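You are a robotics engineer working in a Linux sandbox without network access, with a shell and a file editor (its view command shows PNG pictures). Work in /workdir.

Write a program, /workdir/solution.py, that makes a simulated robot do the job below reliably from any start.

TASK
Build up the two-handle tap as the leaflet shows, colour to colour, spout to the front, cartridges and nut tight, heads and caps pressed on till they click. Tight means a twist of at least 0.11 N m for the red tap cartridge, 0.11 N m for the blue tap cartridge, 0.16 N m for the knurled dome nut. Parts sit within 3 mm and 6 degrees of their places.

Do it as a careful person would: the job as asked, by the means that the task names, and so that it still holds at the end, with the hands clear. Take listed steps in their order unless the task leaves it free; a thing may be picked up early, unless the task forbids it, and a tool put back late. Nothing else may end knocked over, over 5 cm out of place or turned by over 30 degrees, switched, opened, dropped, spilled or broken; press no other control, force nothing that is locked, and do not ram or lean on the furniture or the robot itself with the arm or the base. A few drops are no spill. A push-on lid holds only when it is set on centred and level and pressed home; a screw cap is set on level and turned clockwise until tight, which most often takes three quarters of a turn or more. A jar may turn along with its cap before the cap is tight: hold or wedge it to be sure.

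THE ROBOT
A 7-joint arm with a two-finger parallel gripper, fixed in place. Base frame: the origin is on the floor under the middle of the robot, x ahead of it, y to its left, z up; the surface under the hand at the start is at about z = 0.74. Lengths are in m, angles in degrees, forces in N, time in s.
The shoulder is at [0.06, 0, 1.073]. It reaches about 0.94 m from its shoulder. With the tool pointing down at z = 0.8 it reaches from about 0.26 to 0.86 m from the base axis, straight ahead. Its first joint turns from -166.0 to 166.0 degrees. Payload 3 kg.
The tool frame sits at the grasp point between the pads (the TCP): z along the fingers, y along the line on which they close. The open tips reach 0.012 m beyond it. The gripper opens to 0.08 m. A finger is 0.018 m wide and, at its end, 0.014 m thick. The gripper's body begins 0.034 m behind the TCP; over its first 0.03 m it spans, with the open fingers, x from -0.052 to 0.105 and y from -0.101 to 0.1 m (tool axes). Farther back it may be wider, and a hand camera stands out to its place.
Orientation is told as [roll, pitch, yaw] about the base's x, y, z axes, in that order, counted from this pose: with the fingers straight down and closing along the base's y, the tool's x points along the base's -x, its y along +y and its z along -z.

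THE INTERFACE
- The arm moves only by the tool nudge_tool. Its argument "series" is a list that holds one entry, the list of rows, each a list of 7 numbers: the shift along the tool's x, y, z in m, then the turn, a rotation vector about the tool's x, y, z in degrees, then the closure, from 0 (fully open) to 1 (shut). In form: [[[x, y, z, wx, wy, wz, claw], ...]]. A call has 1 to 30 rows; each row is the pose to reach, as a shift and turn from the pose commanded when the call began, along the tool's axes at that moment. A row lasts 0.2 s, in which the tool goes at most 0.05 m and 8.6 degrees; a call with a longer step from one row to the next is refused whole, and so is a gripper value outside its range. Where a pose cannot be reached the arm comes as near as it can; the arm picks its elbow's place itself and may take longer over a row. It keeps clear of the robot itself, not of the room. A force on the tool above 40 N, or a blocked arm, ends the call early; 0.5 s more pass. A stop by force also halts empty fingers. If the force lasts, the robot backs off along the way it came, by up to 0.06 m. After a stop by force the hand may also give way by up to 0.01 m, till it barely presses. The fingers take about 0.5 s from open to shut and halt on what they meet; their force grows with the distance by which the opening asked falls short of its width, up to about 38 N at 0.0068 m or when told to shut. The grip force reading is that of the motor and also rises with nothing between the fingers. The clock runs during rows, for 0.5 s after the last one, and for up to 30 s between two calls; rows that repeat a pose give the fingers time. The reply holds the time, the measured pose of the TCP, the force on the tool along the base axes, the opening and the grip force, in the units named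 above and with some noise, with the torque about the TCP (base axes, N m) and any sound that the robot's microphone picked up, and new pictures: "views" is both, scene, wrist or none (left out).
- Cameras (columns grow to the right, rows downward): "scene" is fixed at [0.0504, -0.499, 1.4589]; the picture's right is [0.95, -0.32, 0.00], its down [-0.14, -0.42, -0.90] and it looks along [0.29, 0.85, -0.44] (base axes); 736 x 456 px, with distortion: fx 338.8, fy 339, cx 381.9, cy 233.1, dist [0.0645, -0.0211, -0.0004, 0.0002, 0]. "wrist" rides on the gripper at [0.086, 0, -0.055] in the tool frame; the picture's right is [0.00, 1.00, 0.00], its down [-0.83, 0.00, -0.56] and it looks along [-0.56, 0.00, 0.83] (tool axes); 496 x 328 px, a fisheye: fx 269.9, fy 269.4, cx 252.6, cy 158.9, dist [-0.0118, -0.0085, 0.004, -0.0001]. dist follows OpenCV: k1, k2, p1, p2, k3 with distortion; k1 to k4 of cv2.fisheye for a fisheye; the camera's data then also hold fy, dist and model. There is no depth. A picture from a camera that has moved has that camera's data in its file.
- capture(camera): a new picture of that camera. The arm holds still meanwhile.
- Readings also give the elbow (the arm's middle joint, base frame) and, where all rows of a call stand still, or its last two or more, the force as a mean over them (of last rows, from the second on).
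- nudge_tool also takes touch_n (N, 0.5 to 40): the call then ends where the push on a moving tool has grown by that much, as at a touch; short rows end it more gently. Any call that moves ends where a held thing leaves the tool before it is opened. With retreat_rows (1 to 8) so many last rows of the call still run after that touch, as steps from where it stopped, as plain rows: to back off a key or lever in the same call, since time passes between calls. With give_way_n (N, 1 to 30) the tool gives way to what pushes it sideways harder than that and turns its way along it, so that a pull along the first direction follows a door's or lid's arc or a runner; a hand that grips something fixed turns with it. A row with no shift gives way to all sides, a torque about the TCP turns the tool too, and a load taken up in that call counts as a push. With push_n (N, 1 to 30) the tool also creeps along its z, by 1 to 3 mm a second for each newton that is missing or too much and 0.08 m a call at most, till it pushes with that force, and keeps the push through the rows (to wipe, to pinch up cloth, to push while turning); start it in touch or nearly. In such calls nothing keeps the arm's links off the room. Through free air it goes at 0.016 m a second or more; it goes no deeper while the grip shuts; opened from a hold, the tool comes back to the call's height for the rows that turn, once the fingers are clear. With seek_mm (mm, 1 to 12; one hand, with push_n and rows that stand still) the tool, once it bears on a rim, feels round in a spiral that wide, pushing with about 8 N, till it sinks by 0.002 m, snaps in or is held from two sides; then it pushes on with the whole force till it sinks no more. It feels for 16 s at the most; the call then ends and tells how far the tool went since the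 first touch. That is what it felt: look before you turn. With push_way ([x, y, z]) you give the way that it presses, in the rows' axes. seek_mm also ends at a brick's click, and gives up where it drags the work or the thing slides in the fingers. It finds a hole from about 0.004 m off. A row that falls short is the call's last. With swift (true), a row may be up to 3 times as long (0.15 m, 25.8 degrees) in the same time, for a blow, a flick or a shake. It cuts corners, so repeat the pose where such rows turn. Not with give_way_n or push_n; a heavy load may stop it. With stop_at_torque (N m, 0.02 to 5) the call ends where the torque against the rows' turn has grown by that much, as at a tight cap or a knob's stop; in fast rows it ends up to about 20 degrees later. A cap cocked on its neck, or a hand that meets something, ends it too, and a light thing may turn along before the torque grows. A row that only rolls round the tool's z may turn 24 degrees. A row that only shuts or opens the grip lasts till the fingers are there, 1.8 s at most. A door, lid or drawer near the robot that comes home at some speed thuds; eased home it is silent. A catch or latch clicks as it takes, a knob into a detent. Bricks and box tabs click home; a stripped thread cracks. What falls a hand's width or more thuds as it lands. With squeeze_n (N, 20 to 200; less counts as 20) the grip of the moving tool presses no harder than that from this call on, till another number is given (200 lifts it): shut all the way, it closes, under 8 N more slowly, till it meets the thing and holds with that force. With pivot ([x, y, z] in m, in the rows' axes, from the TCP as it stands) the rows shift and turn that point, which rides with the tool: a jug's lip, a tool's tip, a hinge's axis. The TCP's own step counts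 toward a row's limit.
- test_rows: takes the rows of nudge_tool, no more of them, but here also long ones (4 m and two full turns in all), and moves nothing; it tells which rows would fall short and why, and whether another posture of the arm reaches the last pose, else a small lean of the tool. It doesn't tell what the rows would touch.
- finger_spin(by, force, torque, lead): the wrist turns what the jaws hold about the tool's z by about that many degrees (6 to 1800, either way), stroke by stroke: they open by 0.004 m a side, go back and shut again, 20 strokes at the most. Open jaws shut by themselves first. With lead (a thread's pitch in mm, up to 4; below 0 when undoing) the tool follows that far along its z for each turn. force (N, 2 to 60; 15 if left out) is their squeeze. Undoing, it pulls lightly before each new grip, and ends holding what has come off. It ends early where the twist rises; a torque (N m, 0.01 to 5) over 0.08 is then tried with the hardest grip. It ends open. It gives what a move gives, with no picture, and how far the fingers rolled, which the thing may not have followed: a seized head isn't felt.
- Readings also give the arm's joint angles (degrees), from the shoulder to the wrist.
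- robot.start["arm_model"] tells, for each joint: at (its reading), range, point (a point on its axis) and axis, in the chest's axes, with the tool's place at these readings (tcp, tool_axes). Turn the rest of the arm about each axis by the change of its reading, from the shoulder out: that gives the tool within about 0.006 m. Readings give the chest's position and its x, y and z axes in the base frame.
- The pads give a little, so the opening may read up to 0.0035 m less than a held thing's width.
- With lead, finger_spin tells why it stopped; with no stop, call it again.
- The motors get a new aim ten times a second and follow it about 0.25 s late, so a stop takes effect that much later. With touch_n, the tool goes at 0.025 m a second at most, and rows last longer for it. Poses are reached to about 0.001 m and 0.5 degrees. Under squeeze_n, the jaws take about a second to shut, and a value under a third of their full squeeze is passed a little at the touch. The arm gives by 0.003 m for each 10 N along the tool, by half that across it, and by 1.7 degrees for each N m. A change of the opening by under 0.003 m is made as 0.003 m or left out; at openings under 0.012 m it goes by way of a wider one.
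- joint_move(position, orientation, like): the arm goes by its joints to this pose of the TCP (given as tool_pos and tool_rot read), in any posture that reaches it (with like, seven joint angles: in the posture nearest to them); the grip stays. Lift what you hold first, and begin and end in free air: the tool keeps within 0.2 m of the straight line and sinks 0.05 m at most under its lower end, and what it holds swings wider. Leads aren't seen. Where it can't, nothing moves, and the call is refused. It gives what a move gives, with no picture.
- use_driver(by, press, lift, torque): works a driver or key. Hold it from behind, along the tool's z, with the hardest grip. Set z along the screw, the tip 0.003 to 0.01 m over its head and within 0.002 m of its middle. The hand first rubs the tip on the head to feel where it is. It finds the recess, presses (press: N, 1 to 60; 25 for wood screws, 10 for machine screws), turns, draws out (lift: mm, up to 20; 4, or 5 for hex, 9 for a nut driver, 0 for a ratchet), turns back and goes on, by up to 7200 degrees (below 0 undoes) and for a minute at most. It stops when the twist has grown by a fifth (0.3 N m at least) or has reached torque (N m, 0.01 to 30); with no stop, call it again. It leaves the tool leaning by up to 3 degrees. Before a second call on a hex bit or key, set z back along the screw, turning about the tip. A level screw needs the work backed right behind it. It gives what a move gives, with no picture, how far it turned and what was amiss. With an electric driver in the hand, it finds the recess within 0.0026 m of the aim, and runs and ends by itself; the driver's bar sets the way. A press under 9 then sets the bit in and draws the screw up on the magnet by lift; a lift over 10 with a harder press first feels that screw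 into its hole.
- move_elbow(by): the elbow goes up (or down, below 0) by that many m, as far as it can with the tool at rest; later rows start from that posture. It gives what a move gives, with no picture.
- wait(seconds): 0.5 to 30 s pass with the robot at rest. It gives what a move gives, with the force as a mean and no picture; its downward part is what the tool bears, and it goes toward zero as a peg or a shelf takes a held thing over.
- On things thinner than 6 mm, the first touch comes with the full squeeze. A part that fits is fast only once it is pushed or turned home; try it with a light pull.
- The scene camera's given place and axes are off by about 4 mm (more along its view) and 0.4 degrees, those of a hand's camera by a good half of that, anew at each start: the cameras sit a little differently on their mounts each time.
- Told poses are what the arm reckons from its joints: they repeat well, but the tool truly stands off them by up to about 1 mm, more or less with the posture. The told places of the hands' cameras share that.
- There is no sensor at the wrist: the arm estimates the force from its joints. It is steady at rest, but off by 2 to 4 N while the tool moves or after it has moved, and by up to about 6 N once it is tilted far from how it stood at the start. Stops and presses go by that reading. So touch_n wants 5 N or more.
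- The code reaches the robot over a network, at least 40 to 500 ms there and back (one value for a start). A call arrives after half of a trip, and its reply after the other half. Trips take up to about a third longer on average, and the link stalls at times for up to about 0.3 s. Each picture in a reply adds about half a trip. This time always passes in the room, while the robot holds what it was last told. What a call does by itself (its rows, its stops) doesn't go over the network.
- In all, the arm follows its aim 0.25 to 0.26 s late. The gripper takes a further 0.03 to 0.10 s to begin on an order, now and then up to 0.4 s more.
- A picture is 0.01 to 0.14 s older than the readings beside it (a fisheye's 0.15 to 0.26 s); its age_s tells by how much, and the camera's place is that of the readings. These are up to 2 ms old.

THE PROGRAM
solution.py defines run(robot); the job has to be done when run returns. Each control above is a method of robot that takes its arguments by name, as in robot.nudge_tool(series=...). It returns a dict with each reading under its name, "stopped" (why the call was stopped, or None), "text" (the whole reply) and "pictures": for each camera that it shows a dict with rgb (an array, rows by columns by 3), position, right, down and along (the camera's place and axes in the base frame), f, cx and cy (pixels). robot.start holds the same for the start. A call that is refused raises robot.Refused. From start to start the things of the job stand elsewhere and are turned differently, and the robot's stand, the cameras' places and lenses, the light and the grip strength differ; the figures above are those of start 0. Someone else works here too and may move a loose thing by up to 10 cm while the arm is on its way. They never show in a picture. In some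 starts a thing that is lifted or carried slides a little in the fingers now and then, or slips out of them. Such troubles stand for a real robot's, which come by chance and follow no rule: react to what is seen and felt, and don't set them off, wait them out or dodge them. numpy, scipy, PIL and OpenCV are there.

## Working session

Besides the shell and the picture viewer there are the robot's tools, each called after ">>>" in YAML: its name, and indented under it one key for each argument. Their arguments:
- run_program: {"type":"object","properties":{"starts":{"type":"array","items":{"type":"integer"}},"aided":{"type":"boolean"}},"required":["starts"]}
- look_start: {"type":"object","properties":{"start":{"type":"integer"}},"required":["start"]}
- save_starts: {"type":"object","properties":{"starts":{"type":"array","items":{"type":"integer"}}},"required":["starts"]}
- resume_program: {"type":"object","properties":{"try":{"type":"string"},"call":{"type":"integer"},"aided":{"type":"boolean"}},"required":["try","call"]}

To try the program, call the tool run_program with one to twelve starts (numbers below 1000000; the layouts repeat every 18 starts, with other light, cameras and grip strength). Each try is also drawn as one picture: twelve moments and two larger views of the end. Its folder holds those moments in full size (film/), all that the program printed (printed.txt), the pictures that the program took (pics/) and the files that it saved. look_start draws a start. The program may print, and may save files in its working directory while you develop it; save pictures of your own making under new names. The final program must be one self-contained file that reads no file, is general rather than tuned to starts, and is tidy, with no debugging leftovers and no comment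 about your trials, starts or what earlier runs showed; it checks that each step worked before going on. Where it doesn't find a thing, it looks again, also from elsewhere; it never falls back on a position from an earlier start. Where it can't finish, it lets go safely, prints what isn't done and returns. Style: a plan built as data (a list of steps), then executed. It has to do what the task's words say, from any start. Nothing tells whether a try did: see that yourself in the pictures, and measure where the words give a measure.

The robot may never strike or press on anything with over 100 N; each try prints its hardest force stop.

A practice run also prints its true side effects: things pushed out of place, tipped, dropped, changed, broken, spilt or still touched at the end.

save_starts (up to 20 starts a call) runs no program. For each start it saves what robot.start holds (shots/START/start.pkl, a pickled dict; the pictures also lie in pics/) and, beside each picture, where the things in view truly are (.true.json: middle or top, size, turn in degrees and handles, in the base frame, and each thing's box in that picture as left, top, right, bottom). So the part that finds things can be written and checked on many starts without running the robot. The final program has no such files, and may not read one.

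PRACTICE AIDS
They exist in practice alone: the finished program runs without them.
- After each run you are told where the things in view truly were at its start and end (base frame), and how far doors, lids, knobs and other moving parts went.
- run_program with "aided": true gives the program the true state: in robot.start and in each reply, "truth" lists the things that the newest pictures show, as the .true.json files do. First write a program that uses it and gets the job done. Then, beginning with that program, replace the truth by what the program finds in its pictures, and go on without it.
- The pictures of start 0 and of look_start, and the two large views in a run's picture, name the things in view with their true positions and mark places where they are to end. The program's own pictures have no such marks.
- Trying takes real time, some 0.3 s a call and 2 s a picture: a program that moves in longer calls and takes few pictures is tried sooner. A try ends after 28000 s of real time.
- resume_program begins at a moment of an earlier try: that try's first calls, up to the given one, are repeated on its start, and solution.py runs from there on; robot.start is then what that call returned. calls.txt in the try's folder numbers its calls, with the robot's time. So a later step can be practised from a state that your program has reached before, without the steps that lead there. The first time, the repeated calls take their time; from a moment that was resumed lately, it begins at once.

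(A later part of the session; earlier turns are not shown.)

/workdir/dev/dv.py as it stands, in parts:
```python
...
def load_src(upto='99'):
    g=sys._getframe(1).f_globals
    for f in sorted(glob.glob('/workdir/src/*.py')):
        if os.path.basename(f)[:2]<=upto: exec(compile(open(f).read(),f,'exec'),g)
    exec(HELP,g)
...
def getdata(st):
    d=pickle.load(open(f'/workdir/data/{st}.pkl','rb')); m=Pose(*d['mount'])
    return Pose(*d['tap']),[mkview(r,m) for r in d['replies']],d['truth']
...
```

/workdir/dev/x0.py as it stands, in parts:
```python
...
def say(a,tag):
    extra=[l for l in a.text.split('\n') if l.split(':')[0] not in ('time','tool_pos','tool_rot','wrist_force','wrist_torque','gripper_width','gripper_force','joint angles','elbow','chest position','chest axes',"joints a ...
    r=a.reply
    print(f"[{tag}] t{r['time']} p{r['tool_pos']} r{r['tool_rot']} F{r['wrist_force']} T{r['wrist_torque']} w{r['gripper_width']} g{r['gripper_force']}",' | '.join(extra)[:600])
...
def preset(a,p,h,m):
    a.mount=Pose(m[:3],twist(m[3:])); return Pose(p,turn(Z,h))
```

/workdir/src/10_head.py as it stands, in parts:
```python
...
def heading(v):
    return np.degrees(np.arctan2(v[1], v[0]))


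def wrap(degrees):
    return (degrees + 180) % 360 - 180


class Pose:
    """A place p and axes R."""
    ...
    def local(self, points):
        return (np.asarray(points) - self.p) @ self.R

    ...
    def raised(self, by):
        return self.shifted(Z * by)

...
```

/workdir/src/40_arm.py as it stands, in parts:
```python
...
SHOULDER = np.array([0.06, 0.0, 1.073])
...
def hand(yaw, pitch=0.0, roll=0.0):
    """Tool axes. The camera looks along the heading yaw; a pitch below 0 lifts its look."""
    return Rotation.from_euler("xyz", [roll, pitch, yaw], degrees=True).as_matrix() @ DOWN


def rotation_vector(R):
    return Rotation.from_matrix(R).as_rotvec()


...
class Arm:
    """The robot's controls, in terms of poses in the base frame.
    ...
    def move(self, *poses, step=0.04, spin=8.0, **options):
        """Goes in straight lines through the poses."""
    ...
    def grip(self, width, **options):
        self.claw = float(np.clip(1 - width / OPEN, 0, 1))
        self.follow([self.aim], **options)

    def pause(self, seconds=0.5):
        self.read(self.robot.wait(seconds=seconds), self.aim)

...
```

```bash
cd /workdir && cat src/40_arm.py dev/findtap1.py dev/x0.py dev/s1.py dev/dv.py dev/mkdata.py dev/mk.sh
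```

```text
# ---------------------------------------------------------------- the arm

DOWN = np.diag([-1.0, 1.0, -1.0])
SHOULDER = np.array([0.06, 0.0, 1.073])
OPEN = 0.08
TOUCH = 8
CAMERA, CAMERA_LOOK = np.array([0.086, 0, -0.055]), unit([-0.56, 0, 0.83])


def hand(yaw, pitch=0.0, roll=0.0):
    """Tool axes. The camera looks along the heading yaw; a pitch below 0 lifts its look."""
    return Rotation.from_euler("xyz", [roll, pitch, yaw], degrees=True).as_matrix() @ DOWN


def rotation_vector(R):
    return Rotation.from_matrix(R).as_rotvec()


def lean_and_spin(tool):
    """The tool's axes as a lean from straight down and a yaw, within the range of the last joint."""
    lean = swing(-Z, tool.axis)
    middle = heading(tool.p - SHOULDER) + 45
    return rotation_vector(lean), middle + wrap(heading(lean.T @ tool.R[:, 1]) - 90 - middle)


def between(a, b, step, spin):
    """Poses from a (left out) to b, at most step and spin apart."""
    (lean_a, yaw_a), (lean_b, yaw_b) = lean_and_spin(a), lean_and_spin(b)
    degrees = np.hypot(np.degrees(np.linalg.norm(lean_b - lean_a)), yaw_b - yaw_a) * (1 + 0.2 * np.linalg.norm(lean_a + lean_b))
    count = int(max(1, np.ceil(np.linalg.norm(b.p - a.p) / step), np.ceil(degrees / spin)))
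    return [Pose(a.p + (b.p - a.p) * t, twist(lean_a + (lean_b - lean_a) * t) @ hand(yaw_a + (yaw_b - yaw_a) * t))
            for t in np.arange(1, count + 1) / count]


def wrist_centre(tool):
    """Where the forearm ends when it leans toward the shoulder."""
    flange = tool.p - 0.207 * tool.axis
    home = SHOULDER - flange
    return flange + 0.088 * unit(home - (home @ tool.axis) * tool.axis)


def reachable(tool, spare=0.008):
    spin = wrap(lean_and_spin(tool)[1] - heading(tool.p - SHOULDER) - 45)
    return 0.24 < np.linalg.norm(wrist_centre(tool) - SHOULDER) < 0.719 - spare and abs(spin) < 140


def viewpoint(target, yaw, pitch, distance):
    """The tool pose from which the hand's camera looks at the target."""
    R = hand(yaw, pitch)
    return Pose(target - R @ (CAMERA + distance * CAMERA_LOOK), R)


class Arm:
    """The robot's controls, in terms of poses in the base frame.

    tool is the measured pose and aim the commanded one, which rows start from.
    """

    def __init__(self, robot):
        self.robot, self.claw, self.mount = robot, 0.0, Pose()
        self.read(robot.start)

    def read(self, reply, aim=None):
        roll, pitch, yaw = reply["tool_rot"]
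        self.tool = Pose(reply["tool_pos"], hand(yaw, pitch, roll))
        self.width, self.force = reply["gripper_width"], np.array(reply["wrist_force"])
        self.stopped, self.text = reply["stopped"], reply["text"]
        self.aim = aim if aim and not self.stopped else self.tool
        self.reply = reply

    def rows(self, poses):
        steps = [self.aim.inverse() @ pose for pose in poses]
        return [[*s.p.tolist(), *np.degrees(rotation_vector(s.R)).tolist(), self.claw] for s in steps]

    def follow(self, poses, **options):
        """Runs through the poses, a row each; false where a call was stopped."""
        for i in range(0, len(poses), 30):
            part = poses[i:i + 30]
            self.read(self.robot.nudge_tool(series=[self.rows(part)], **options), part[-1])
            if self.stopped:
                return False
        return True

    def trust(self, share):
        """In free air the measured pose tells where the commanded one has drifted to."""
        off = self.aim.inverse() @ self.tool
        self.aim = self.aim @ Pose(share * off.p, twist(share * rotation_vector(off.R)))

    def move(self, *poses, step=0.04, spin=8.0, **options):
        """Goes in straight lines through the poses."""
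        way = []
        for a, b in zip((self.aim,) + poses, poses):
            way += way[-1:] + between(a, b, step, spin)
        done = self.follow(way, **options)
        self.trust(0.4)
        return done

    def settle(self, pose, within=0.35 * MM):
        """Steps up and back until the joints' friction leaves the tool straight over the pose."""
        for _ in range(5):
            if np.linalg.norm((self.tool.p - pose.p)[:2]) < within or self.stopped:
                break
            self.follow([pose.raised(1.5 * MM), pose, pose], touch_n=TOUCH)
            self.trust(0.6)

    def grip(self, width, **options):
        self.claw = float(np.clip(1 - width / OPEN, 0, 1))
        self.follow([self.aim], **options)

    def pause(self, seconds=0.5):
        self.read(self.robot.wait(seconds=seconds), self.aim)

    def look(self):
        self.pause()
        return View(self.robot.capture(camera="wrist")["pictures"]["wrist"], self.tool, self.width, self.mount)
TABLE=0.74
def tap_guesses(views):
    u = np.array([-0.09, 0.09])
    ring = [(a + 0.012 * np.cos(t), 0.012 * np.sin(t), z) for a in u for t in np.arange(4) * np.pi / 2 for z in (0.049, 0.057)]
    spots = [("brass", 1.0, ring[:8]), ("brass", 1.0, ring[8:]),
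             ("brass", 1.5, [(a, b, z) for a,b in ((0.004,0.004),(-0.004,-0.004)) for z in (0.054, 0.069, 0.084, 0.099)]),
             ("red", 1.0, [(-0.09 + a, -0.037, 0.018) for a in (-0.012, 0, 0.012)]),
             ("blue", 0.7, [(0.09 + a, -0.037, 0.018) for a in (-0.012, 0, 0.012)]),
             ("dark", 1.0, [(a, -0.043, 0.018) for a in (-0.13, -0.05, -0.02, 0.02, 0.05, 0.13)] + [(a, b, 0.018) for a in (-0.133, 0.133) for b in (-0.02, 0.02)])]
    def score(xya):
        c, s = np.cos(xya[:, 2:]), np.sin(xya[:, 2:])
        total = np.zeros((len(views), len(xya)))
        for name, weight, points in spots:
            a, b, z = np.array(points).T
            world = np.stack([xya[:, :1] + c * a - s * b, xya[:, 1:2] + s * a + c * b, TABLE + z + 0 * c], -1)
            for i, view in enumerate(views):
                total[i] += weight * sample(cv2.GaussianBlur(cv2.dilate(view.layer(name), np.ones((3, 3))), (0, 0), 1), view.project(world)).mean(1)
        return total.max(0) + 0.5 * (total.sum(0) - total.max(0))
    seeds = np.concatenate([v.on_level(v.blobs("brass"), TABLE + 0.05).reshape(-1, 3) for v in views])
    seeds = seeds[np.hypot(seeds[:, 0], seeds[:, 1]) < 1.1]
    yaws = np.radians(np.arange(0, 360, 4))
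    tries = np.array([(x - a * np.cos(t), y - a * np.sin(t), t) for x, y, _ in seeds for a in u for t in yaws])
    tries = tries[np.argsort(-score(tries))[:20]]
    moves = np.array(list(itertools.product((-1, 0, 1), repeat=3))) * [0.001, 0.001, 0.01]
    for size in (8, 4, 4, 2, 2, 1):
        near = tries[:, None] + size * moves
        tries = near[np.arange(len(near)), score(near.reshape(-1, 3)).reshape(len(near), -1).argmax(1)]
    sc = score(tries)
    found = []
    for k in np.argsort(-sc):
        pose = Pose([*tries[k, :2], TABLE], turn(Z, np.degrees(tries[k, 2])))
        if all(np.linalg.norm(pose.at(0.1 * X) - other.at(0.1 * X)) > 0.04 for _, other in found):
            found.append((sc[k], pose))
    return found

import pickle
LOG=[]; QUIET=False
CAM = np.array([0.086, 0, -0.055])
def cam_pose(target, yaw, pitch, dist):
    R = hand(yaw, pitch)
    return Pose(np.asarray(target) - R @ np.array([-0.5625, 0, 0.8268]) * dist - R @ CAM, R)
def say(a,tag):
    extra=[l for l in a.text.split('\n') if l.split(':')[0] not in ('time','tool_pos','tool_rot','wrist_force','wrist_torque','gripper_width','gripper_force','joint angles','elbow','chest position','chest axes',"joints allow a turn about the tool's z of",'truth')]
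    r=a.reply
    print(f"[{tag}] t{r['time']} p{r['tool_pos']} r{r['tool_rot']} F{r['wrist_force']} T{r['wrist_torque']} w{r['gripper_width']} g{r['gripper_force']}",' | '.join(extra)[:600])
def snap(a,name):
    a.pause(); rep=a.robot.capture(camera='wrist'); LOG.append((name,{**a.reply,**rep}))
    for t in rep.get('truth',[]): 
        if not QUIET and np.linalg.norm(np.array(t['centre'])-a.tool.p)<0.06: print('     truth',t['name'],t['centre'],'tilt',t['tilt'],'yaw',t['yaw'],t['foot_top_z'])
    a.truth=rep.get('truth',[])
    return View(rep['pictures']['wrist'],a.tool,a.width,a.mount)
def savelog(): pickle.dump(LOG,open('log.pkl','wb'))
def calibrate(a):
    tap0 = tap_guesses([View(p) for p in a.robot.start['pictures'].values()])[0][1]
    ty = heading(tap0.R[:,1])
    a.move(Pose(tap0.at([0,-0.15,0.3]), hand(ty)))
    c=tap0.at([0,0,0.05]); V=[]
    for yaw,pitch,d in ((0,0,.3),(-60,0,.22),(0,15,.2),(45,0,.2),(30,-20,.22),(-30,-20,.22),(0,0,.2)):
        a.move(cam_pose(c,ty+yaw,pitch,d)); V.append(snap(a,'tap'))
    mount_of=lambda x: Pose(x[4:7],twist(x[7:10]))
    tap_of=lambda x: Pose(tap0.p+x[:3],twist([0,0,x[3]])@tap0.R)
    place=lambda x,v: v.pose@(v.told@mount_of(x)).inverse()@tap_of(x)
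    x=fit(TAP,V,place,[.005,.005,.002,.02,.003,.003,.004,.005,.005,.005],(10,7,5,3,2,1.5,1.5,1.5))
    a.mount=mount_of(x); tap=tap_of(x)
    print('tap',tap.p.round(5).tolist(),heading(tap.R[:,0]),'mount',x[4:].round(5).tolist())
    LOG.append(('cal',(tap.p,tap.R,a.mount.p,a.mount.R)))
    return tap
def preset(a,p,h,m):
    a.mount=Pose(m[:3],twist(m[3:])); return Pose(p,turn(Z,h))
def run(robot):
    a=Arm(robot)
    LOG.append(('start',robot.start)); global QUIET; QUIET=True
    tap0 = tap_guesses([View(p) for p in a.robot.start['pictures'].values()])[0][1]
    LOG.append(('tap_pose',(tap0.p,tap0.R)))
    ty = heading(tap0.R[:,1])
    def shoot(name,target,yaw,pitch,d):
        for k in range(8):
            p=viewpoint(target,yaw,pitch-5*k,d)
            if reachable(p): break
        else:
            print('skip',name,target,yaw); return
        top=max(a.aim.p[2],p.p[2])
        a.move(Pose([*a.aim.p[:2],top],a.aim.R),Pose([*p.p[:2],top],p.R),p,step=0.048); 
        if a.stopped: say(a,'STOP')
        snap(a,name)
    try:
        c=tap0.at([0,0,0.05])
        for yaw,pitch,d in ((0,0,.3),(-60,0,.22),(0,12,.2),(45,0,.2),(30,-20,.22),(-30,-20,.22)):
            shoot('tap',c,ty+yaw,pitch,d)
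        for (u,v),yaw,pitch,d in (((0.25,-0.05),-70,5,0.36),((0.25,-0.05),-15,5,0.36),((0.22,-0.12),-45,28,0.33),((0,-0.17),0,25,0.33),((-0.22,-0.17),0,25,0.33),
            ((-0.33,-0.1),60,15,0.36),((-0.33,0.08),35,12,0.39),((-0.3,0.08),-10,22,0.39),((-0.3,-0.06),-55,10,0.38),((-0.1,-0.1),0,0,0.38)):
            shoot('survey',tap0.at([u,v,0]),ty+yaw,pitch,d)
    finally:
        savelog()
import pickle,glob,sys,time,json,os
sys.path.insert(0,'/workdir/dev')
from mont import mont
def load_src(upto='99'):
    g=sys._getframe(1).f_globals
    for f in sorted(glob.glob('/workdir/src/*.py')):
        if os.path.basename(f)[:2]<=upto: exec(compile(open(f).read(),f,'exec'),g)
    exec(HELP,g)
HELP='''
def rot_of(rpy): return Rotation.from_euler('xyz', rpy, degrees=True).as_matrix() @ np.diag([-1.0,1,-1])
def mkview(r,mount=None): return View(r['pictures']['wrist'],Pose(r['tool_pos'],rot_of(r['tool_rot'])),r['gripper_width'],mount)
def overlay(view,items,half=None,size=420,gain=1.5,centre=None):
    px=[view.project(p.at(s.edges(view,p)[0])) for s,p in items]
    allp=np.concatenate(px) if px else np.array([centre])
    c=(allp.min(0)+allp.max(0))/2 if centre is None else np.array(centre); half=half or (allp.max(0)-allp.min(0)).max()*0.6+6
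    k=size/(2*half); M=np.array([[k,0,size/2-k*c[0]],[0,k,size/2-k*c[1]]])
    im=cv2.warpAffine(np.clip(view.rgb[:,:,::-1]*gain,0,255).astype(np.uint8),M,(size,size),flags=cv2.INTER_CUBIC)
    for q,col in zip(px,itertools.cycle([(0,255,0),(255,0,255),(0,255,255)])):
        for p in q@M[:,:2].T+M[:,2]: cv2.circle(im,(int(p[0]*16),int(p[1]*16)),16,col,-1,cv2.LINE_AA,4)
    return im
'''
HELP+='''
def getdata(st):
    d=pickle.load(open(f'/workdir/data/{st}.pkl','rb')); m=Pose(*d['mount'])
    return Pose(*d['tap']),[mkview(r,m) for r in d['replies']],d['truth']
def ortho(tap,V,z=0.01,step=0.002,u=(-0.55,0.52),v=(-0.32,0.3)):
    U,W=np.meshgrid(np.arange(*u,step),np.arange(v[1],v[0],-step)); P=tap.at(np.stack([U,W,z+0*U],-1))
    acc=0;ws=0
    for view in V:
        px=view.project(P); d=view.pose.p-P; w=(d[...,2]/np.linalg.norm(d,axis=-1))**24*(sample(view.layer('free'),px)>0.99)+1e-12
        acc=acc+w[...,None]*sample(view.rgb.astype(np.float32),px); ws=ws+w
    return np.clip(acc/ws[...,None]*1.2,0,255).astype(np.uint8)[...,::-1].copy()
'''
from dv import *
load_src('40')
os.makedirs('data',exist_ok=True)
for st in range(18):
    f=sorted(glob.glob(f'runs/01[456]_start{st}/log.pkl'))[-1]; L=pickle.load(open(f,'rb'))
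    tap0=Pose(*L[1][1]); V=[mkview(r) for n,r in L if n=='tap']
    mount_of=lambda x: Pose(x[4:7],twist(x[7:10]))
    tap_of=lambda x: Pose(tap0.p+x[:3],twist([0,0,x[3]])@tap0.R)
    place=lambda x,v: v.pose@(v.told@mount_of(x)).inverse()@tap_of(x)
    x=fit(TAP,V,place,[.005,.005,.002,.02,.003,.003,.004,.005,.005,.005],(10,7,5,3,2,1.5,1.5,1.5)); tap=tap_of(x); mount=mount_of(x)
    V=[mkview(r,mount) for n,r in L if n=='tap']
    truth={}
    for n,r in L:
        if n!='tap_pose':
            for t in r.get('truth',[]): truth[(t['name'],tuple(np.round(t['centre'],2)))]=t
    T=[]
    for t in truth.values():
        if not any(t['name']==o['name'] and np.linalg.norm(np.subtract(t['centre'],o['centre']))<0.005 for o in T): T.append(t)
    lf=[t for t in T if t['name']=='tap leaflet']
    print(st,tap.p.round(4),round(heading(tap.R[:,0]),2),(x[4:7]*1e3).round(1),np.round([agreement(TAP,tap,v)[0] for v in V],2), [(tap.local(t['centre']).round(3).tolist(),round(t['yaw']-heading(tap.R[:,0])),t['size']) for t in lf])
    pickle.dump(dict(tap=(tap.p,tap.R),mount=(mount.p,mount.R),replies=[r for n,r in L if n in('tap','survey')],truth=T,start=L[0][1]),open(f'data/{st}.pkl','wb'))
#!/bin/bash
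# usage: mk.sh upto extra files...
cd /workdir; up=$1; shift
: > solution.py
for f in src/*.py; do b=$(basename $f); if [[ ! "${b:0:2}" > "$up" ]]; then cat $f >> solution.py; fi; done
for f in "$@"; do echo >> solution.py; cat $f >> solution.py; done
python -c "import ast;ast.parse(open('solution.py').read())" && wc -l solution.py
```

View /workdir/dev/m.png

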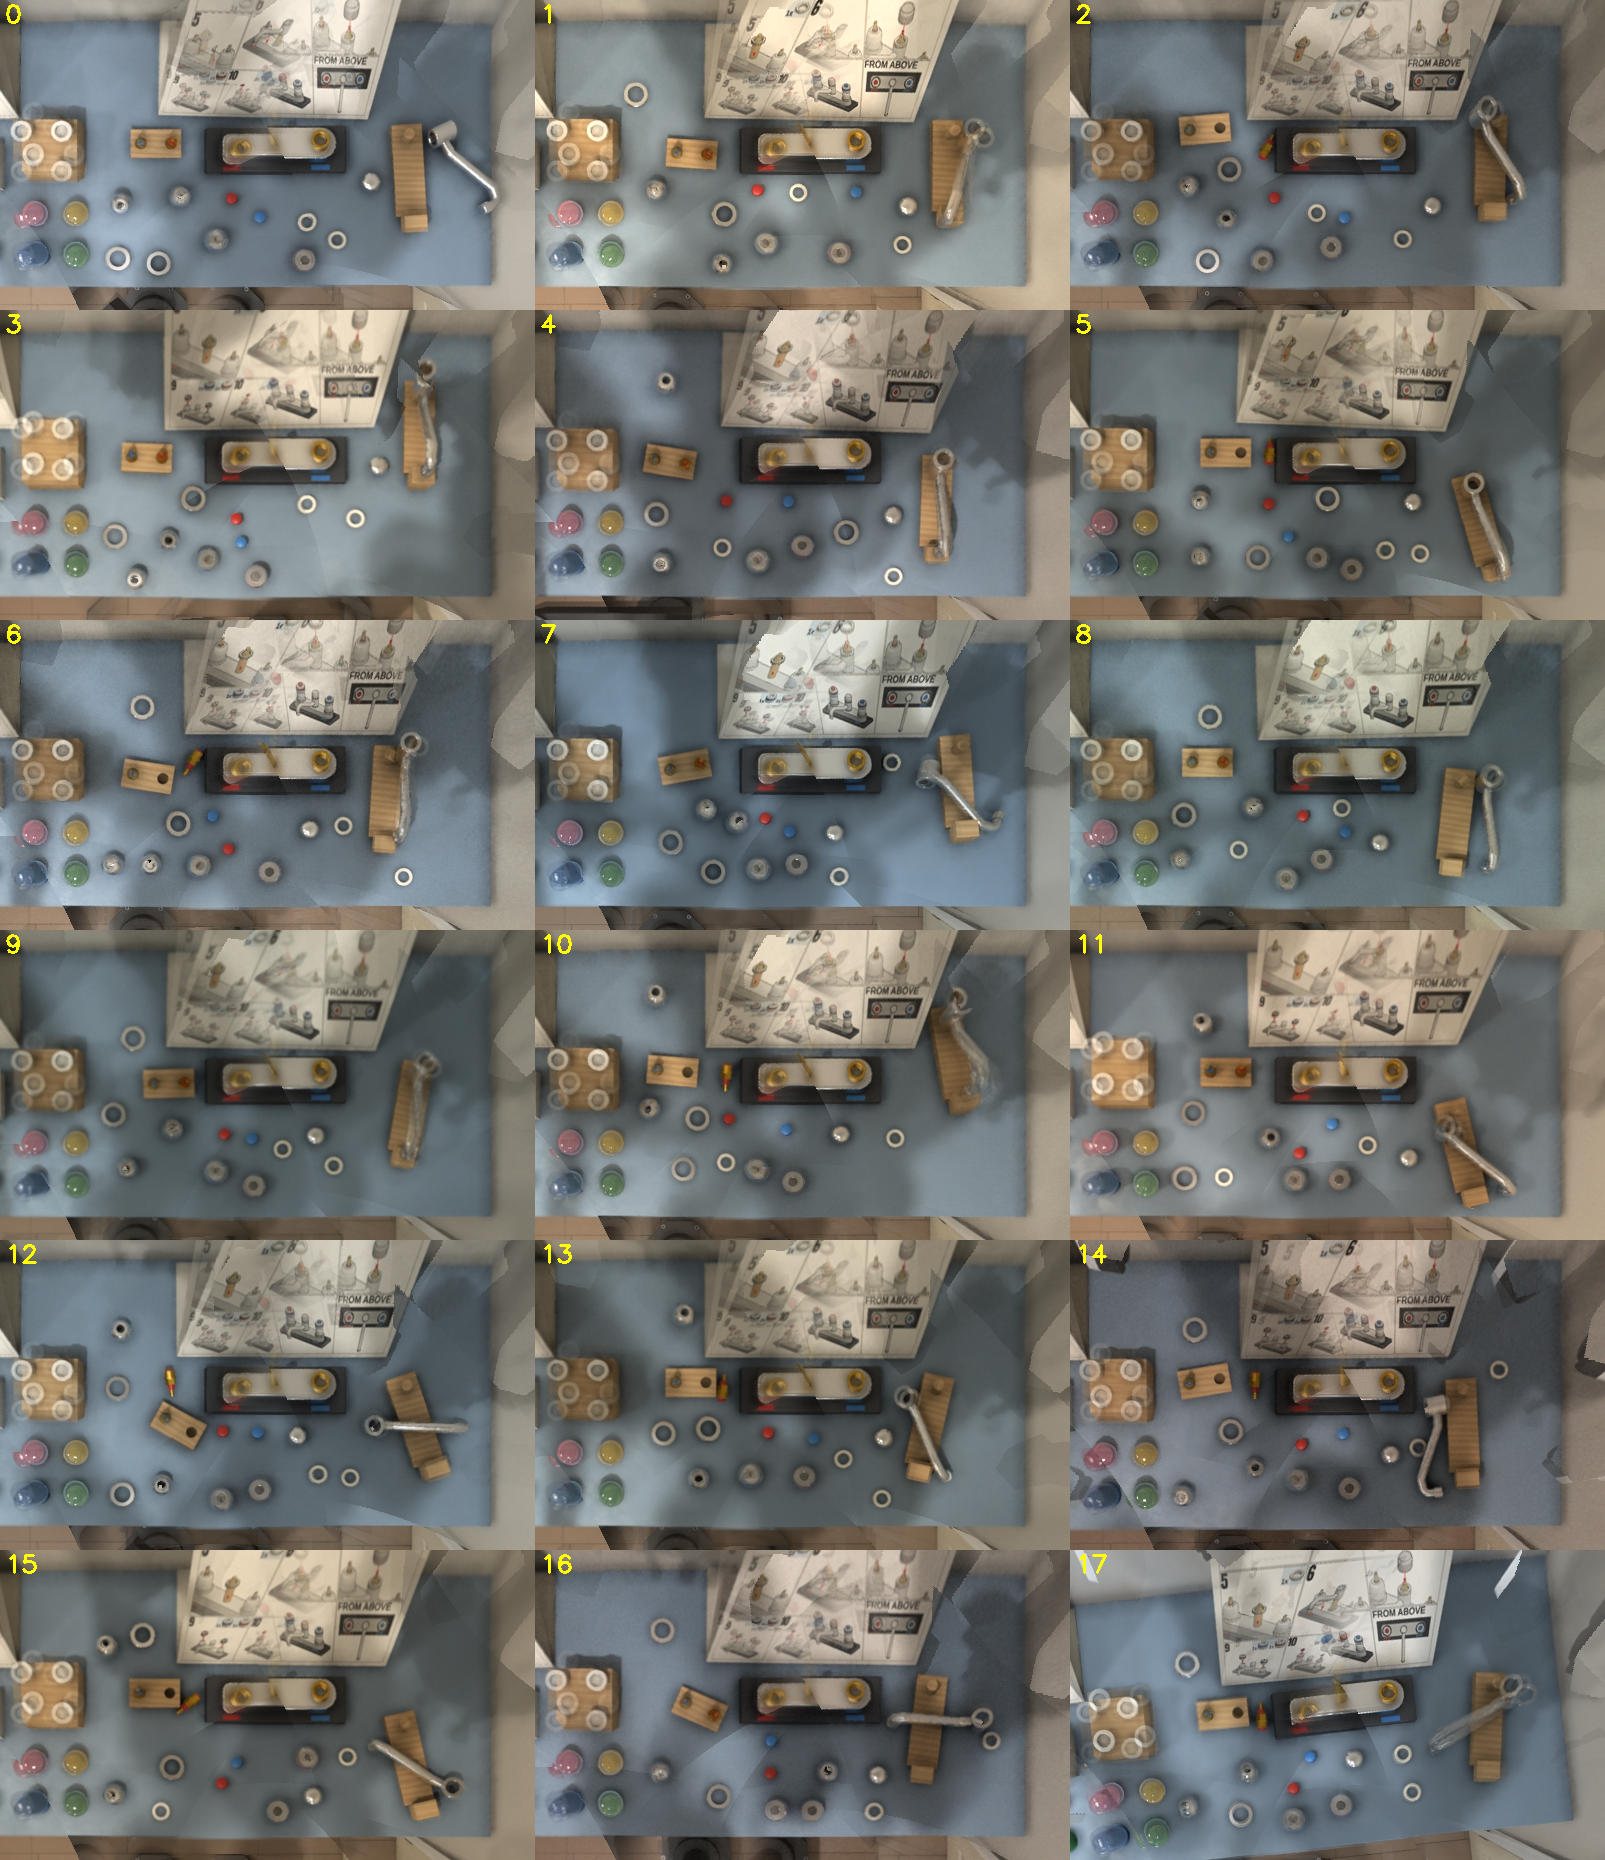

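View /workdir/start0/pics/000_scene.png

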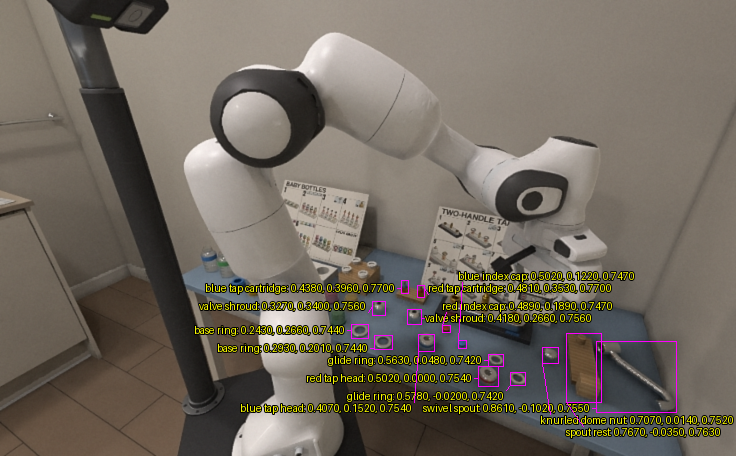

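```bash
cd /workdir && cat dev/mont.py dev/e1h.py dev/e3.py dev/e4.py dev/e5.py && python - <<'E'
import pickle
d=pickle.load(open('data/5.pkl','rb'))
for t in d['truth']: print({k:v for k,v in t.items() if k not in('box',)})
E
```

```text
import sys, cv2, numpy as np
def mont(files, out, cols=3, scale=1.0, rot=False):
    ims=[]
    for f in files:
        im=cv2.imread(f) if isinstance(f,str) else f
        if rot: im=im[::-1,::-1].copy()
        im=cv2.resize(im,None,fx=scale,fy=scale,interpolation=cv2.INTER_CUBIC)
        if isinstance(f,str): cv2.putText(im,f.split('/')[-1][:3],(3,18),0,0.6,(0,255,255),2)
        ims.append(im)
    h=max(i.shape[0] for i in ims); w=max(i.shape[1] for i in ims)
    ims=[cv2.copyMakeBorder(i,0,h-i.shape[0],0,w-i.shape[1],0) for i in ims]
    while len(ims)%cols: ims.append(np.zeros_like(ims[0]))
    cv2.imwrite(out,np.vstack([np.hstack(ims[j:j+cols]) for j in range(0,len(ims),cols)]))
if __name__=='__main__':
    mont(sys.argv[5:],sys.argv[1],int(sys.argv[2]),float(sys.argv[3]),bool(int(sys.argv[4])))
def pick(a,tap,name,shape,near,yaw,gz,opening,z0=0.0,squeeze=200):
    p=Pose([near[0],near[1],tap.p[2]+z0])
    a.move(Pose([*a.tool.p[:2],0.92],a.tool.R),Pose([*p.p[:2],0.92],hand(yaw)))
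    a.grip(0.08)
    a.move(cam_pose(p.at([0,0,0.01]),yaw,0,0.19)); v=snap(a,name)
    c=min((t['centre'] for t in a.truth if t['name']==name),key=lambda c:np.linalg.norm(c-p.p)); 
    if np.linalg.norm(c[:2]-p.p[:2])>0.004:
        print('moved',c); return pick(a,tap,name,shape,c,yaw,gz,opening,z0,squeeze)
    p=p.shifted(fit(shape,[v],lambda x,v:p.shifted(x),[.003,.003,1e-5],(5,3,2,1.5)))
    print('==',name,'seen at',p.p.round(4),c)
    g=Pose(p.at([0,0,gz]),hand(yaw))
    a.move(g.raised(0.06)); a.grip(opening); a.move(g.raised(0.012),touch_n=10); a.settle(g.raised(0.012)); a.move(g,step=0.004,touch_n=8); say(a,'at grasp')
    a.grip(0,squeeze_n=squeeze); say(a,'gripped')
    held=a.tool.inverse()@p
    a.move(g.raised(0.07),step=0.02); say(a,'lifted')
    v=snap(a,name+' held')
    h=a.tool@held
    x=fit(shape,[v],lambda x,v:h.shifted(a.tool.R@x),[.002,.002,.0005],(3,2,1.5)); print('  in hand',held.p.round(4),(x*1e3).round(2),agreement(shape,h.shifted(a.tool.R@x),v))
    held.p[1]=0
    return held
def over(a,held,place,yaw,h,top=0.9):
    R=hand(yaw); g=Pose(place-R@held.p,R)
    a.move(Pose([*a.tool.p[:2],top],a.tool.R),Pose([*g.p[:2],top],R))
    a.move(g.raised(h)); a.settle(g.raised(h)); say(a,'over'); rel(a,g)
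    return g
def rel(a,g): print('   rel',((a.tool.p-g.p)*1e3).round(1))
def put(a,held,place,yaw,h,name,top=0.9,touch=6):
    g=over(a,held,place,yaw,h,top); snap(a,name+' over')
    a.move(g.raised(-0.003),step=0.004,touch_n=touch); say(a,'down'); rel(a,g); snap(a,name+' down')
    return g
def leave(a,name,extra=0.012):
    a.grip(a.width+extra); a.move(a.aim.raised(0.05)); snap(a,name+' placed')
def spin(a,g,torque):
    for k in range(3):
        a.read(a.robot.finger_spin(by=1500,force=15,lead=1.5,torque=torque)); say(a,'spin'); rel(a,g); done='twist' in a.text; print('   keys',[(k,v) for k,v in a.reply.items() if k not in ('text','truth')]); snap(a,'spun')
        a.claw=1-a.width/0.08
        if done: break
def run(robot):
    a=Arm(robot); T={}
    for t in robot.start['truth']: T.setdefault(t['name'],[]).append(np.array(t['centre']))
    tap=preset(a,[0.40109, 0.57382, 0.73905], -0.2304,[-0.00101, -0.00083, -0.00432, -0.00447, 0.00071, 0.00539]); ty=heading(tap.R[:,1])
    try:
        for i,(u,dy,py) in enumerate(((-0.09,-45,90),(0.09,45,180))):
            held=pick(a,tap,'base ring',BASE_RING,T['base ring'][i],py,0.0138,0.065)
            put(a,held,tap.at([u,0,0.044]),ty+dy,0.02,'ring'); leave(a,'ring')
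        for n,u,dy in (('red',-0.09,-45),('blue',0.09,45)):
            held=pick(a,tap,n+' tap cartridge',CARTRIDGE,T[n+' tap cartridge'][0],ty+45,0.031,0.04,0.003)
            g=put(a,held,tap.at([u,0,0.046]),ty+dy,0.02,'cart'); spin(a,g,0.16); leave(a,'cart',0.004)
        for i,(u,dy,py) in enumerate(((-0.09,-45,180),(0.09,45,90))):
            held=pick(a,tap,'valve shroud',SHROUD,T['valve shroud'][i],py,0.023,0.055)
            put(a,held,tap.at([u,0,0.052]),ty+dy,0.052,'shroud'); leave(a,'shroud')
        held=pick(a,tap,'glide ring',GLIDE_RING,T['glide ring'][0],ty,0.0135,0.05)
        g=put(a,held,tap.at([0,0,0.066]),ty+60,0.044,'glide'); leave(a,'glide')
    finally:
        savelog()
def press(a,g,force,name):
    for f in force:
        a.follow([a.aim]*8,push_n=f); say(a,f'push {f}'); rel(a,g); a.aim=a.tool
        if 'click' in a.text: break
    snap(a,name+' pressed')
def run(robot):
    a=Arm(robot); a.claw=1-a.width/0.08
    T={'glide ring':[0.516, 0.404],'knurled dome nut':[0.48, 0.464],'red tap head':[0.356, 0.363],'blue tap head':[0.279, 0.392],'red index cap':[0.298, 0.468],'blue index cap':[0.352, 0.458]}
    tap=preset(a,[0.40109, 0.57382, 0.73905], -0.2304,[-0.00101, -0.00083, -0.00432, -0.00447, 0.00071, 0.00539]); ty=heading(tap.R[:,1])
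    try:
        d=turn(Z,-100)@X; p=Pose(np.array([0.667,0.501,0.753])-0.08*d,turn(Z,-100)); mid=p.at([0.07,0,0.03]); V=[]
        a.move(Pose([*a.tool.p[:2],0.92],a.tool.R)); a.grip(0.08)
        for yaw,pitch,dist in ((20,0,0.24),(-10,-10,0.22),(60,10,0.22)):
            a.move(cam_pose(mid,yaw,pitch,dist)); V.append(snap(a,'spout'))
        pl=lambda x,v: p.turned(twist(x[3:]),mid).shifted(x[:3])
        p=pl(fit(SPOUT,V,pl,[.005]*3+[.1]*3,(8,6,4,3,2,2)),0); print('spout',p.p.round(4),p.R.round(3).tolist(),[agreement(SPOUT,p,v) for v in V])
        g=p@Pose([0.085,0,0.044],hand(0))
        a.move(g.raised(0.08)); say(a,'above'); a.grip(0.04); a.move(g.raised(0.025)); a.settle(g.raised(0.025)); a.move(g,step=0.004,touch_n=8); say(a,'at grasp')
        a.grip(0); say(a,'gripped'); held=a.tool.inverse()@p; snap(a,'spout gripped')
        a.move(g.raised(0.07),step=0.01); say(a,'lifted'); v=snap(a,'spout held')
        h=a.tool@held; pl=lambda x,v: h.turned(twist(a.tool.R@x[3:]),a.tool.p).shifted(a.tool.R@x[:3])
        x=fit(SPOUT,[v],pl,[.001,.0005,.001,.05,.05,.02],(8,6,4,3,2,2)); print('in hand',(x[:3]*1e3).round(1),np.degrees(x[3:]).round(1),agreement(SPOUT,pl(x,0),v))
        held=a.tool.inverse()@pl(x,0); g=tap@Pose([0,0,0.049],turn(Z,-90))@held.inverse()
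        a.move(Pose([*a.tool.p[:2],0.92],a.tool.R),Pose([*g.p[:2],0.92],g.R),step=0.02); a.move(g.raised(0.062)); a.settle(g.raised(0.062)); say(a,'over'); snap(a,'spout over')
        a.move(g.raised(-0.003),step=0.004,touch_n=10); say(a,'down'); rel(a,g); snap(a,'spout down'); 
        leave(a,'spout')
        held=pick(a,tap,'glide ring',GLIDE_RING,T['glide ring'],ty,0.0135,0.05)
        g=put(a,held,tap.at([0,0,0.087]),ty+60,0.024,'glide',top=0.92); leave(a,'glide')
        held=pick(a,tap,'knurled dome nut',NUT,T['knurled dome nut'],ty,0.0145,0.05)
        g=put(a,held,tap.at([0,0,0.092]),ty+60,0.02,'nut',top=0.92); spin(a,g,0.22); leave(a,'nut',0.004)
        for n,u,dy in (('red',-0.09,-60),('blue',0.09,60)):
            held=pick(a,tap,n+' tap head',HEAD,T[n+' tap head'],ty,0.019,0.06)
            g=put(a,held,tap.at([u,0,0.084]),ty+dy,0.02,'head',top=0.92); press(a,g,(10,15,20,25,30),'head'); leave(a,'head')
        for n,u,dy in (('red',-0.09,-60),('blue',0.09,60)):
            held=pick(a,tap,n+' index cap',CAP,T[n+' index cap'],ty,0.0185,0.04)
            g=put(a,held,tap.at([u,0,0.105]),ty+dy,0.015,'cap',top=0.92); press(a,g,(10,15,20,25,30),'cap'); leave(a,'cap')
    finally:
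        savelog()
def press(a,g,force,name):
    for f in force:
        a.follow([a.aim]*8,push_n=f); say(a,f'push {f}'); rel(a,g); a.aim=a.tool
        if 'click' in a.text: break
    snap(a,name+' pressed')
def run(robot):
    a=Arm(robot); a.claw=1-a.width/0.08
    T={'glide ring':[0.516, 0.404],'knurled dome nut':[0.48, 0.464],'red tap head':[0.356, 0.363],'blue tap head':[0.279, 0.392],'red index cap':[0.298, 0.468],'blue index cap':[0.352, 0.458]}
    tap=preset(a,[0.40109, 0.57382, 0.73905], -0.2304,[-0.00101, -0.00083, -0.00432, -0.00447, 0.00071, 0.00539]); ty=heading(tap.R[:,1])
    try:
        held=pick(a,tap,'knurled dome nut',NUT,T['knurled dome nut'],180,0.0145,0.05)
        g=put(a,held,tap.at([0,0,0.094]),ty+60,0.02,'nut',top=0.92); spin(a,g,0.22); leave(a,'nut',0.004)
        for n,u,dy in (('blue',0.09,90),):
            held=pick(a,tap,n+' tap head',HEAD,T[n+' tap head'],0,0.019,0.06)
            g=put(a,held,tap.at([u,0,0.084]),ty+dy,0.02,'head',top=0.92); press(a,g,(10,15,20,25,30),'head'); leave(a,'head')
        for n,u,dy in (('red',0.09,90),):
            held=pick(a,tap,n+' index cap',CAP,T[n+' index cap'],0,0.0185,0.04)
            g=put(a,held,tap.at([u,0,0.105]),ty+dy,0.015,'cap',top=0.92); press(a,g,(10,15,20,25,30),'cap'); leave(a,'cap')
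    finally:
        savelog()
{'name': 'base ring', 'centre': [0.323, 0.216, 0.744], 'size': [0.05, 0.05, 0.008], 'yaw': 33.0, 'tilt': 0, 'foot_top_z': [0.74, 0.748]}
{'name': 'valve shroud', 'centre': [0.321, 0.379, 0.756], 'size': [0.041, 0.041, 0.032], 'yaw': 77.0, 'tilt': 0, 'foot_top_z': [0.74, 0.772]}
{'name': 'base ring', 'centre': [0.505, 0.202, 0.744], 'size': [0.05, 0.05, 0.008], 'yaw': 140.0, 'tilt': 0, 'foot_top_z': [0.74, 0.748]}
{'name': 'valve shroud', 'centre': [0.242, 0.298, 0.756], 'size': [0.041, 0.041, 0.032], 'yaw': -73.0, 'tilt': 0, 'foot_top_z': [0.74, 0.772]}
{'name': 'glide ring', 'centre': [0.513, 0.046, 0.742], 'size': [0.036, 0.036, 0.005], 'yaw': -17.0, 'tilt': 0, 'foot_top_z': [0.74, 0.745]}
{'name': 'glide ring', 'centre': [0.557, -0.007, 0.742], 'size': [0.036, 0.036, 0.005], 'yaw': 96.0, 'tilt': 0, 'foot_top_z': [0.74, 0.745]}
{'name': 'swivel spout', 'centre': [0.679, -0.058, 0.794], 'size': [0.036, 0.196, 0.08], 'yaw': -29.0, 'tilt': 0, 'foot_top_z': [0.754, 0.834]}
{'name': 'red tap cartridge', 'centre': [0.49, 0.351, 0.75], 'size': [0.024, 0.024, 0.054], 'yaw': 38.0, 'tilt': 102, 'foot_top_z': [0.733, 0.767]}
{'name': 'red tap head', 'centre': [0.437, 0.067, 0.754], 'size': [0.044, 0.044, 0.028], 'yaw': -49.0, 'tilt': 0, 'foot_top_z': [0.74, 0.768]}
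{'name': 'red index cap', 'centre': [0.413, 0.277, 0.747], 'size': [0.022, 0.022, 0.014], 'yaw': 60.0, 'tilt': 0, 'foot_top_z': [0.74, 0.755]}
{'name': 'blue tap cartridge', 'centre': [0.403, 0.431, 0.77], 'size': [0.024, 0.024, 0.054], 'yaw': -45.0, 'tilt': 0, 'foot_top_z': [0.743, 0.797]}
{'name': 'blue tap head', 'centre': [0.406, 0.129, 0.754], 'size': [0.044, 0.044, 0.028], 'yaw': -53.0, 'tilt': 0, 'foot_top_z': [0.74, 0.768]}
{'name': 'blue index cap', 'centre': [0.395, 0.202, 0.747], 'size': [0.022, 0.022, 0.014], 'yaw': -88.0, 'tilt': 0, 'foot_top_z': [0.74, 0.755]}
{'name': 'knurled dome nut', 'centre': [0.619, 0.075, 0.752], 'size': [0.036, 0.036, 0.024], 'yaw': -45.0, 'tilt': 0, 'foot_top_z': [0.74, 0.763]}
{'name': 'tap leaflet', 'centre': [0.698, 0.35, 0.873], 'size': [0.42, 0.193, 0.265], 'yaw': -47.0, 'tilt': 0, 'foot_top_z': [0.74, 1.005]}
{'name': 'valve block', 'centre': [0.424, 0.41, 0.748], 'size': [0.1, 0.056, 0.016], 'yaw': -45.0, 'tilt': 0, 'foot_top_z': [0.74, 0.756]}
{'name': 'spout rest', 'centre': [0.681, -0.054, 0.763], 'size': [0.06, 0.212, 0.046], 'yaw': -29.0, 'tilt': 0, 'foot_top_z': [0.74, 0.786]}
{'name': 'green teat cover', 'centre': [0.156, 0.368, 0.762], 'size': [0.049, 0.049, 0.045], 'yaw': -45.0, 'tilt': 0, 'foot_top_z': [0.74, 0.785]}
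{'name': 'yellow teat cover', 'centre': [0.212, 0.424, 0.762], 'size': [0.049, 0.049, 0.045], 'yaw': -45.0, 'tilt': 0, 'foot_top_z': [0.74, 0.785]}
{'name': 'vent tube', 'centre': [0.272, 0.494, 0.784], 'size': [0.034, 0.034, 0.067], 'yaw': -45.0, 'tilt': 0, 'foot_top_z': [0.751, 0.818]}
{'name': 'vent tube', 'centre': [0.319, 0.541, 0.784], 'size': [0.034, 0.034, 0.067], 'yaw': -45.0, 'tilt': 0, 'foot_top_z': [0.751, 0.818]}
{'name': 'vent tube', 'centre': [0.226, 0.541, 0.784], 'size': [0.034, 0.034, 0.067], 'yaw': -45.0, 'tilt': 0, 'foot_top_z': [0.751, 0.818]}
```

```bash
cd /workdir && cat > dev/q1.py <<'E'
from dv import *
load_src('40')
np.set_printoptions(suppress=True,linewidth=200)
for st in range(18):
    tap,V,T=getdata(st); ty=heading(tap.R[:,0])
    s=f'{st} sh {tap.local(SHOULDER)[:2].round(2)} '
    for t in T:
        if (t['name'].endswith('cartridge') and t['tilt']>5) or t['name'] in('valve block','tap leaflet','swivel spout'):
            s+=f"| {t['name'][:9]} {(tap.local(t['centre'])*1e3).round(0)} y{wrap(t['yaw']-ty):.0f} t{t['tilt']} "
    print(s)
for st in (3,10):
    d=pickle.load(open(f'data/{st}.pkl','rb')); print(st,d['tap'][0].tolist(),heading(d['tap'][1][:,0]),d['mount'][0].tolist(),rotation_vector(d['mount'][1]).tolist())
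E
python dev/q1.py
```

```text
0 sh [-0.26 -0.53] | swivel sp [381. -37.  15.] y115 t90 | tap leafl [-22. 165. 133.] y-1 t0 | valve blo [-240.   15.    8.] y0 t0 
1 sh [-0.34 -0.63] | swivel sp [285. -69.  55.] y-18 t0 | tap leafl [ -0. 159. 134.] y-1 t0 | valve blo [-238.   -7.    9.] y-4 t0 
2 sh [-0.24 -0.63] | swivel sp [299. -22.  36.] y25 t17 | red tap c [-156.    8.   11.] y62 t102 | tap leafl [ 13. 160. 134.] y0 t0 | valve blo [-281.   42.    9.] y5 t0 
3 sh [-0.01 -0.68] | swivel sp [286.  47.  55.] y-1 t0 | tap leafl [-14. 164. 134.] y1 t0 | valve blo [-257.    6.    9.] y-2 t0 
4 sh [-0.34 -0.52] | swivel sp [ 250. -100.   54.] y-2 t0 | valve blo [-282.   -3.    8.] y-9 t0 | tap leafl [ 34. 161. 133.] y-2 t0 
5 sh [-0.21 -0.53] | swivel sp [ 271. -136.   55.] y16 t0 | red tap c [-151.   20.   11.] y83 t102 | tap leafl [ -3. 166. 134.] y-2 t0 | valve blo [-240.   15.    9.] y-0 t0 
6 sh [-0.29 -0.57] | swivel sp [246. -54.  55.] y-8 t0 | red tap c [-168.   14.   11.] y-120 t102 | tap leafl [ 29. 171. 134.] y-0 t0 | valve blo [-256.  -12.    9.] y-9 t0 
7 sh [-0.34 -0.63] | swivel sp [293. -63.  22.] y43 t76 | tap leafl [ 24. 162. 133.] y0 t0 | valve blo [-252.    6.    8.] y11 t0 
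8 sh [-0.29 -0.63] | swivel sp [ 281. -110.   27.] y1 t12 | valve blo [-277.   15.    8.] y-0 t0 | tap leafl [ 35. 163. 133.] y2 t0 
9 sh [-0.34 -0.58] | swivel sp [265. -70.  54.] y-10 t0 | tap leafl [ -9. 163. 133.] y-1 t0 | valve blo [-216.   -5.    8.] y2 t0 
10 sh [-0.29 -0.62] | swivel sp [286.  36.  55.] y10 t0 | red tap c [-169.    6.   11.] y-90 t102 | tap leafl [  1. 164. 134.] y-0 t0 | valve blo [-277.   19.    9.] y-5 t0 
11 sh [-0.29 -0.72] | swivel sp [ 257. -165.   36.] y48 t17 | tap leafl [ 16. 169. 134.] y1 t0 | valve blo [-239.   15.    9.] y-0 t0 
12 sh [-0.21 -0.53] | swivel sp [276. -76.  28.] y88 t18 | red tap c [-210.   15.   10.] y-81 t102 | tap leafl [ 14. 166. 133.] y-0 t0 | valve blo [-196.  -70.    8.] y-29 t0 
13 sh [-0.29 -0.57] | swivel sp [225. -97.  31.] y25 t29 | red tap c [-175.    5.   11.] y81 t102 | tap leafl [  0. 164. 134.] y0 t0 | valve blo [-240.   15.    9.] y0 t0 
14 sh [-0.2  -0.63] | swivel sp [ 174. -116.   22.] y-81 t90 | red tap c [-181.   12.   17.] y-89 t102 | tap leafl [ -1. 163. 140.] y0 t0 | valve blo [-282.   20.   15.] y9 t0 
15 sh [-0.26 -0.68] | swivel sp [ 269. -138.   33.] y-120 t15 | red tap c [-176.   -8.   12.] y-140 t102 | tap leafl [ 15. 170. 135.] y-0 t0 | valve blo [-242.   14.   10.] y-0 t0 
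16 sh [-0.25 -0.46] | swivel sp [250. -45.  27.] y-90 t12 | tap leafl [  4. 173. 133.] y-1 t0 | valve blo [-223.  -17.    8.] y-24 t0 
17 sh [-0.22 -0.72] | swivel sp [251. -54.  36.] y-59 t17 | red tap c [-165.  -31.   11.] y91 t102 | tap leafl [-43. 145. 134.] y5 t0 | valve blo [-242.  -27.    9.] y6 t0 
3 [0.547850559723912, 0.4767294605054918, 0.7391694905919644] -44.996022735589584 [0.00105465948580329, 3.842872520273153e-05, -0.00368979611099923] [0.0004576741035662294, 0.005355240784793627, 0.0002047667955503982]
10 [0.34871582185896405, 0.6252303709494056, 0.7387217793370202] 0.0676698985396533 [0.0008240505458924682, -0.0012296293200817995, -0.0029866206094298535] [-0.0021236165027422836, 0.0027877347264979127, 0.001360561499135626]
```

```bash
cd /workdir && cat > dev/e6.py <<'E'
def run(robot):
    a=Arm(robot)
    tap=preset(a,[0.54785, 0.47673, 0.73917], -44.996,[0.00105,0.00004,-0.00369,0.00046,0.00536,0.0002]); ty=heading(tap.R[:,1])
    a.move(Pose(tap.at([0,-0.15,0.25]),hand(ty))); a.grip(0.03)
    top=tap.at([0,0,0.1065])
    def probe(x,y,yaw):
        R=hand(yaw); depth=0.075 if abs(x)>=0.056 or abs(y)>0.06 else 0.072 if abs(x)>=0.04 else 0.045
        at=lambda z: Pose(top-R@np.array([x,y,-z]),R)
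        a.move(Pose([*a.aim.p[:2],top[2]+0.02],a.aim.R),Pose([*at(0).p[:2],top[2]+0.02],R),touch_n=15)
        if a.stopped: say(a,'STOP'); raise SystemExit
        a.move(at(0.024),step=0.01,touch_n=8)
        if not a.stopped: a.move(at(depth),step=0.003,touch_n=6)
        print('probe',x,y,(a.tool.local(top)*1e3).round(1),bool(a.stopped))
    for x,y in ((-0.028,0),(-0.04,0),(-0.048,0),(-0.055,0),(-0.062,0),(-0.048,0.02),(-0.048,-0.02),(-0.048,0.035),(-0.048,-0.035)): probe(x,y,ty)
    for x,y in ((0.028,0),(0.04,0),(0.055,0),(0.07,0),(0.085,0),(0.1,0),(0.108,0),(0.115,0),(0.085,0.018),(0.085,0.026),(0.085,-0.018),(0.085,-0.026),(0.055,0.02),(0.055,0.035)): probe(x,y,ty+170)
    for x,y in ((0,0.07),(0,0.09),(0,0.1),(0,0.108)): probe(x,y,ty+90)
    a.move(a.aim.raised(0.1))
    spot=tap.at([0.3,-0.15,0])
    for yaw,pitches in ((ty+160,(20,35,42,50,58,66)),(ty,(-20,-28,-35,-45,-55,-62))):
        a.move(Pose(spot+0.2*Z,hand(yaw)))
        for p in pitches:
            R=hand(yaw,p); low=max(0.02,(0.105*np.sin(np.radians(-p))-0.034*np.cos(np.radians(p))) if p<0 else (0.065*np.sin(np.radians(p))-0.034*np.cos(np.radians(p))))
            a.move(Pose([*spot[:2],spot[2]+0.12],a.aim.R),Pose(spot+0.12*Z,R),Pose(spot+(low+0.02)*Z,R),step=0.02)
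            if a.stopped: say(a,'STOP'); return
            a.pause(); a.move(Pose(spot,R),step=0.003,touch_n=6)
            print('plane',p,(tap.local(a.tool.p)*1e3).round(1),a.reply['tool_rot'],bool(a.stopped),a.reply['wrist_force'],a.reply['wrist_torque'],a.reply['joint angles'])
        a.move(a.aim.raised(0.15))
E
dev/mk.sh 40 dev/x0.py dev/e6.py
```

```text
597 solution.py
```

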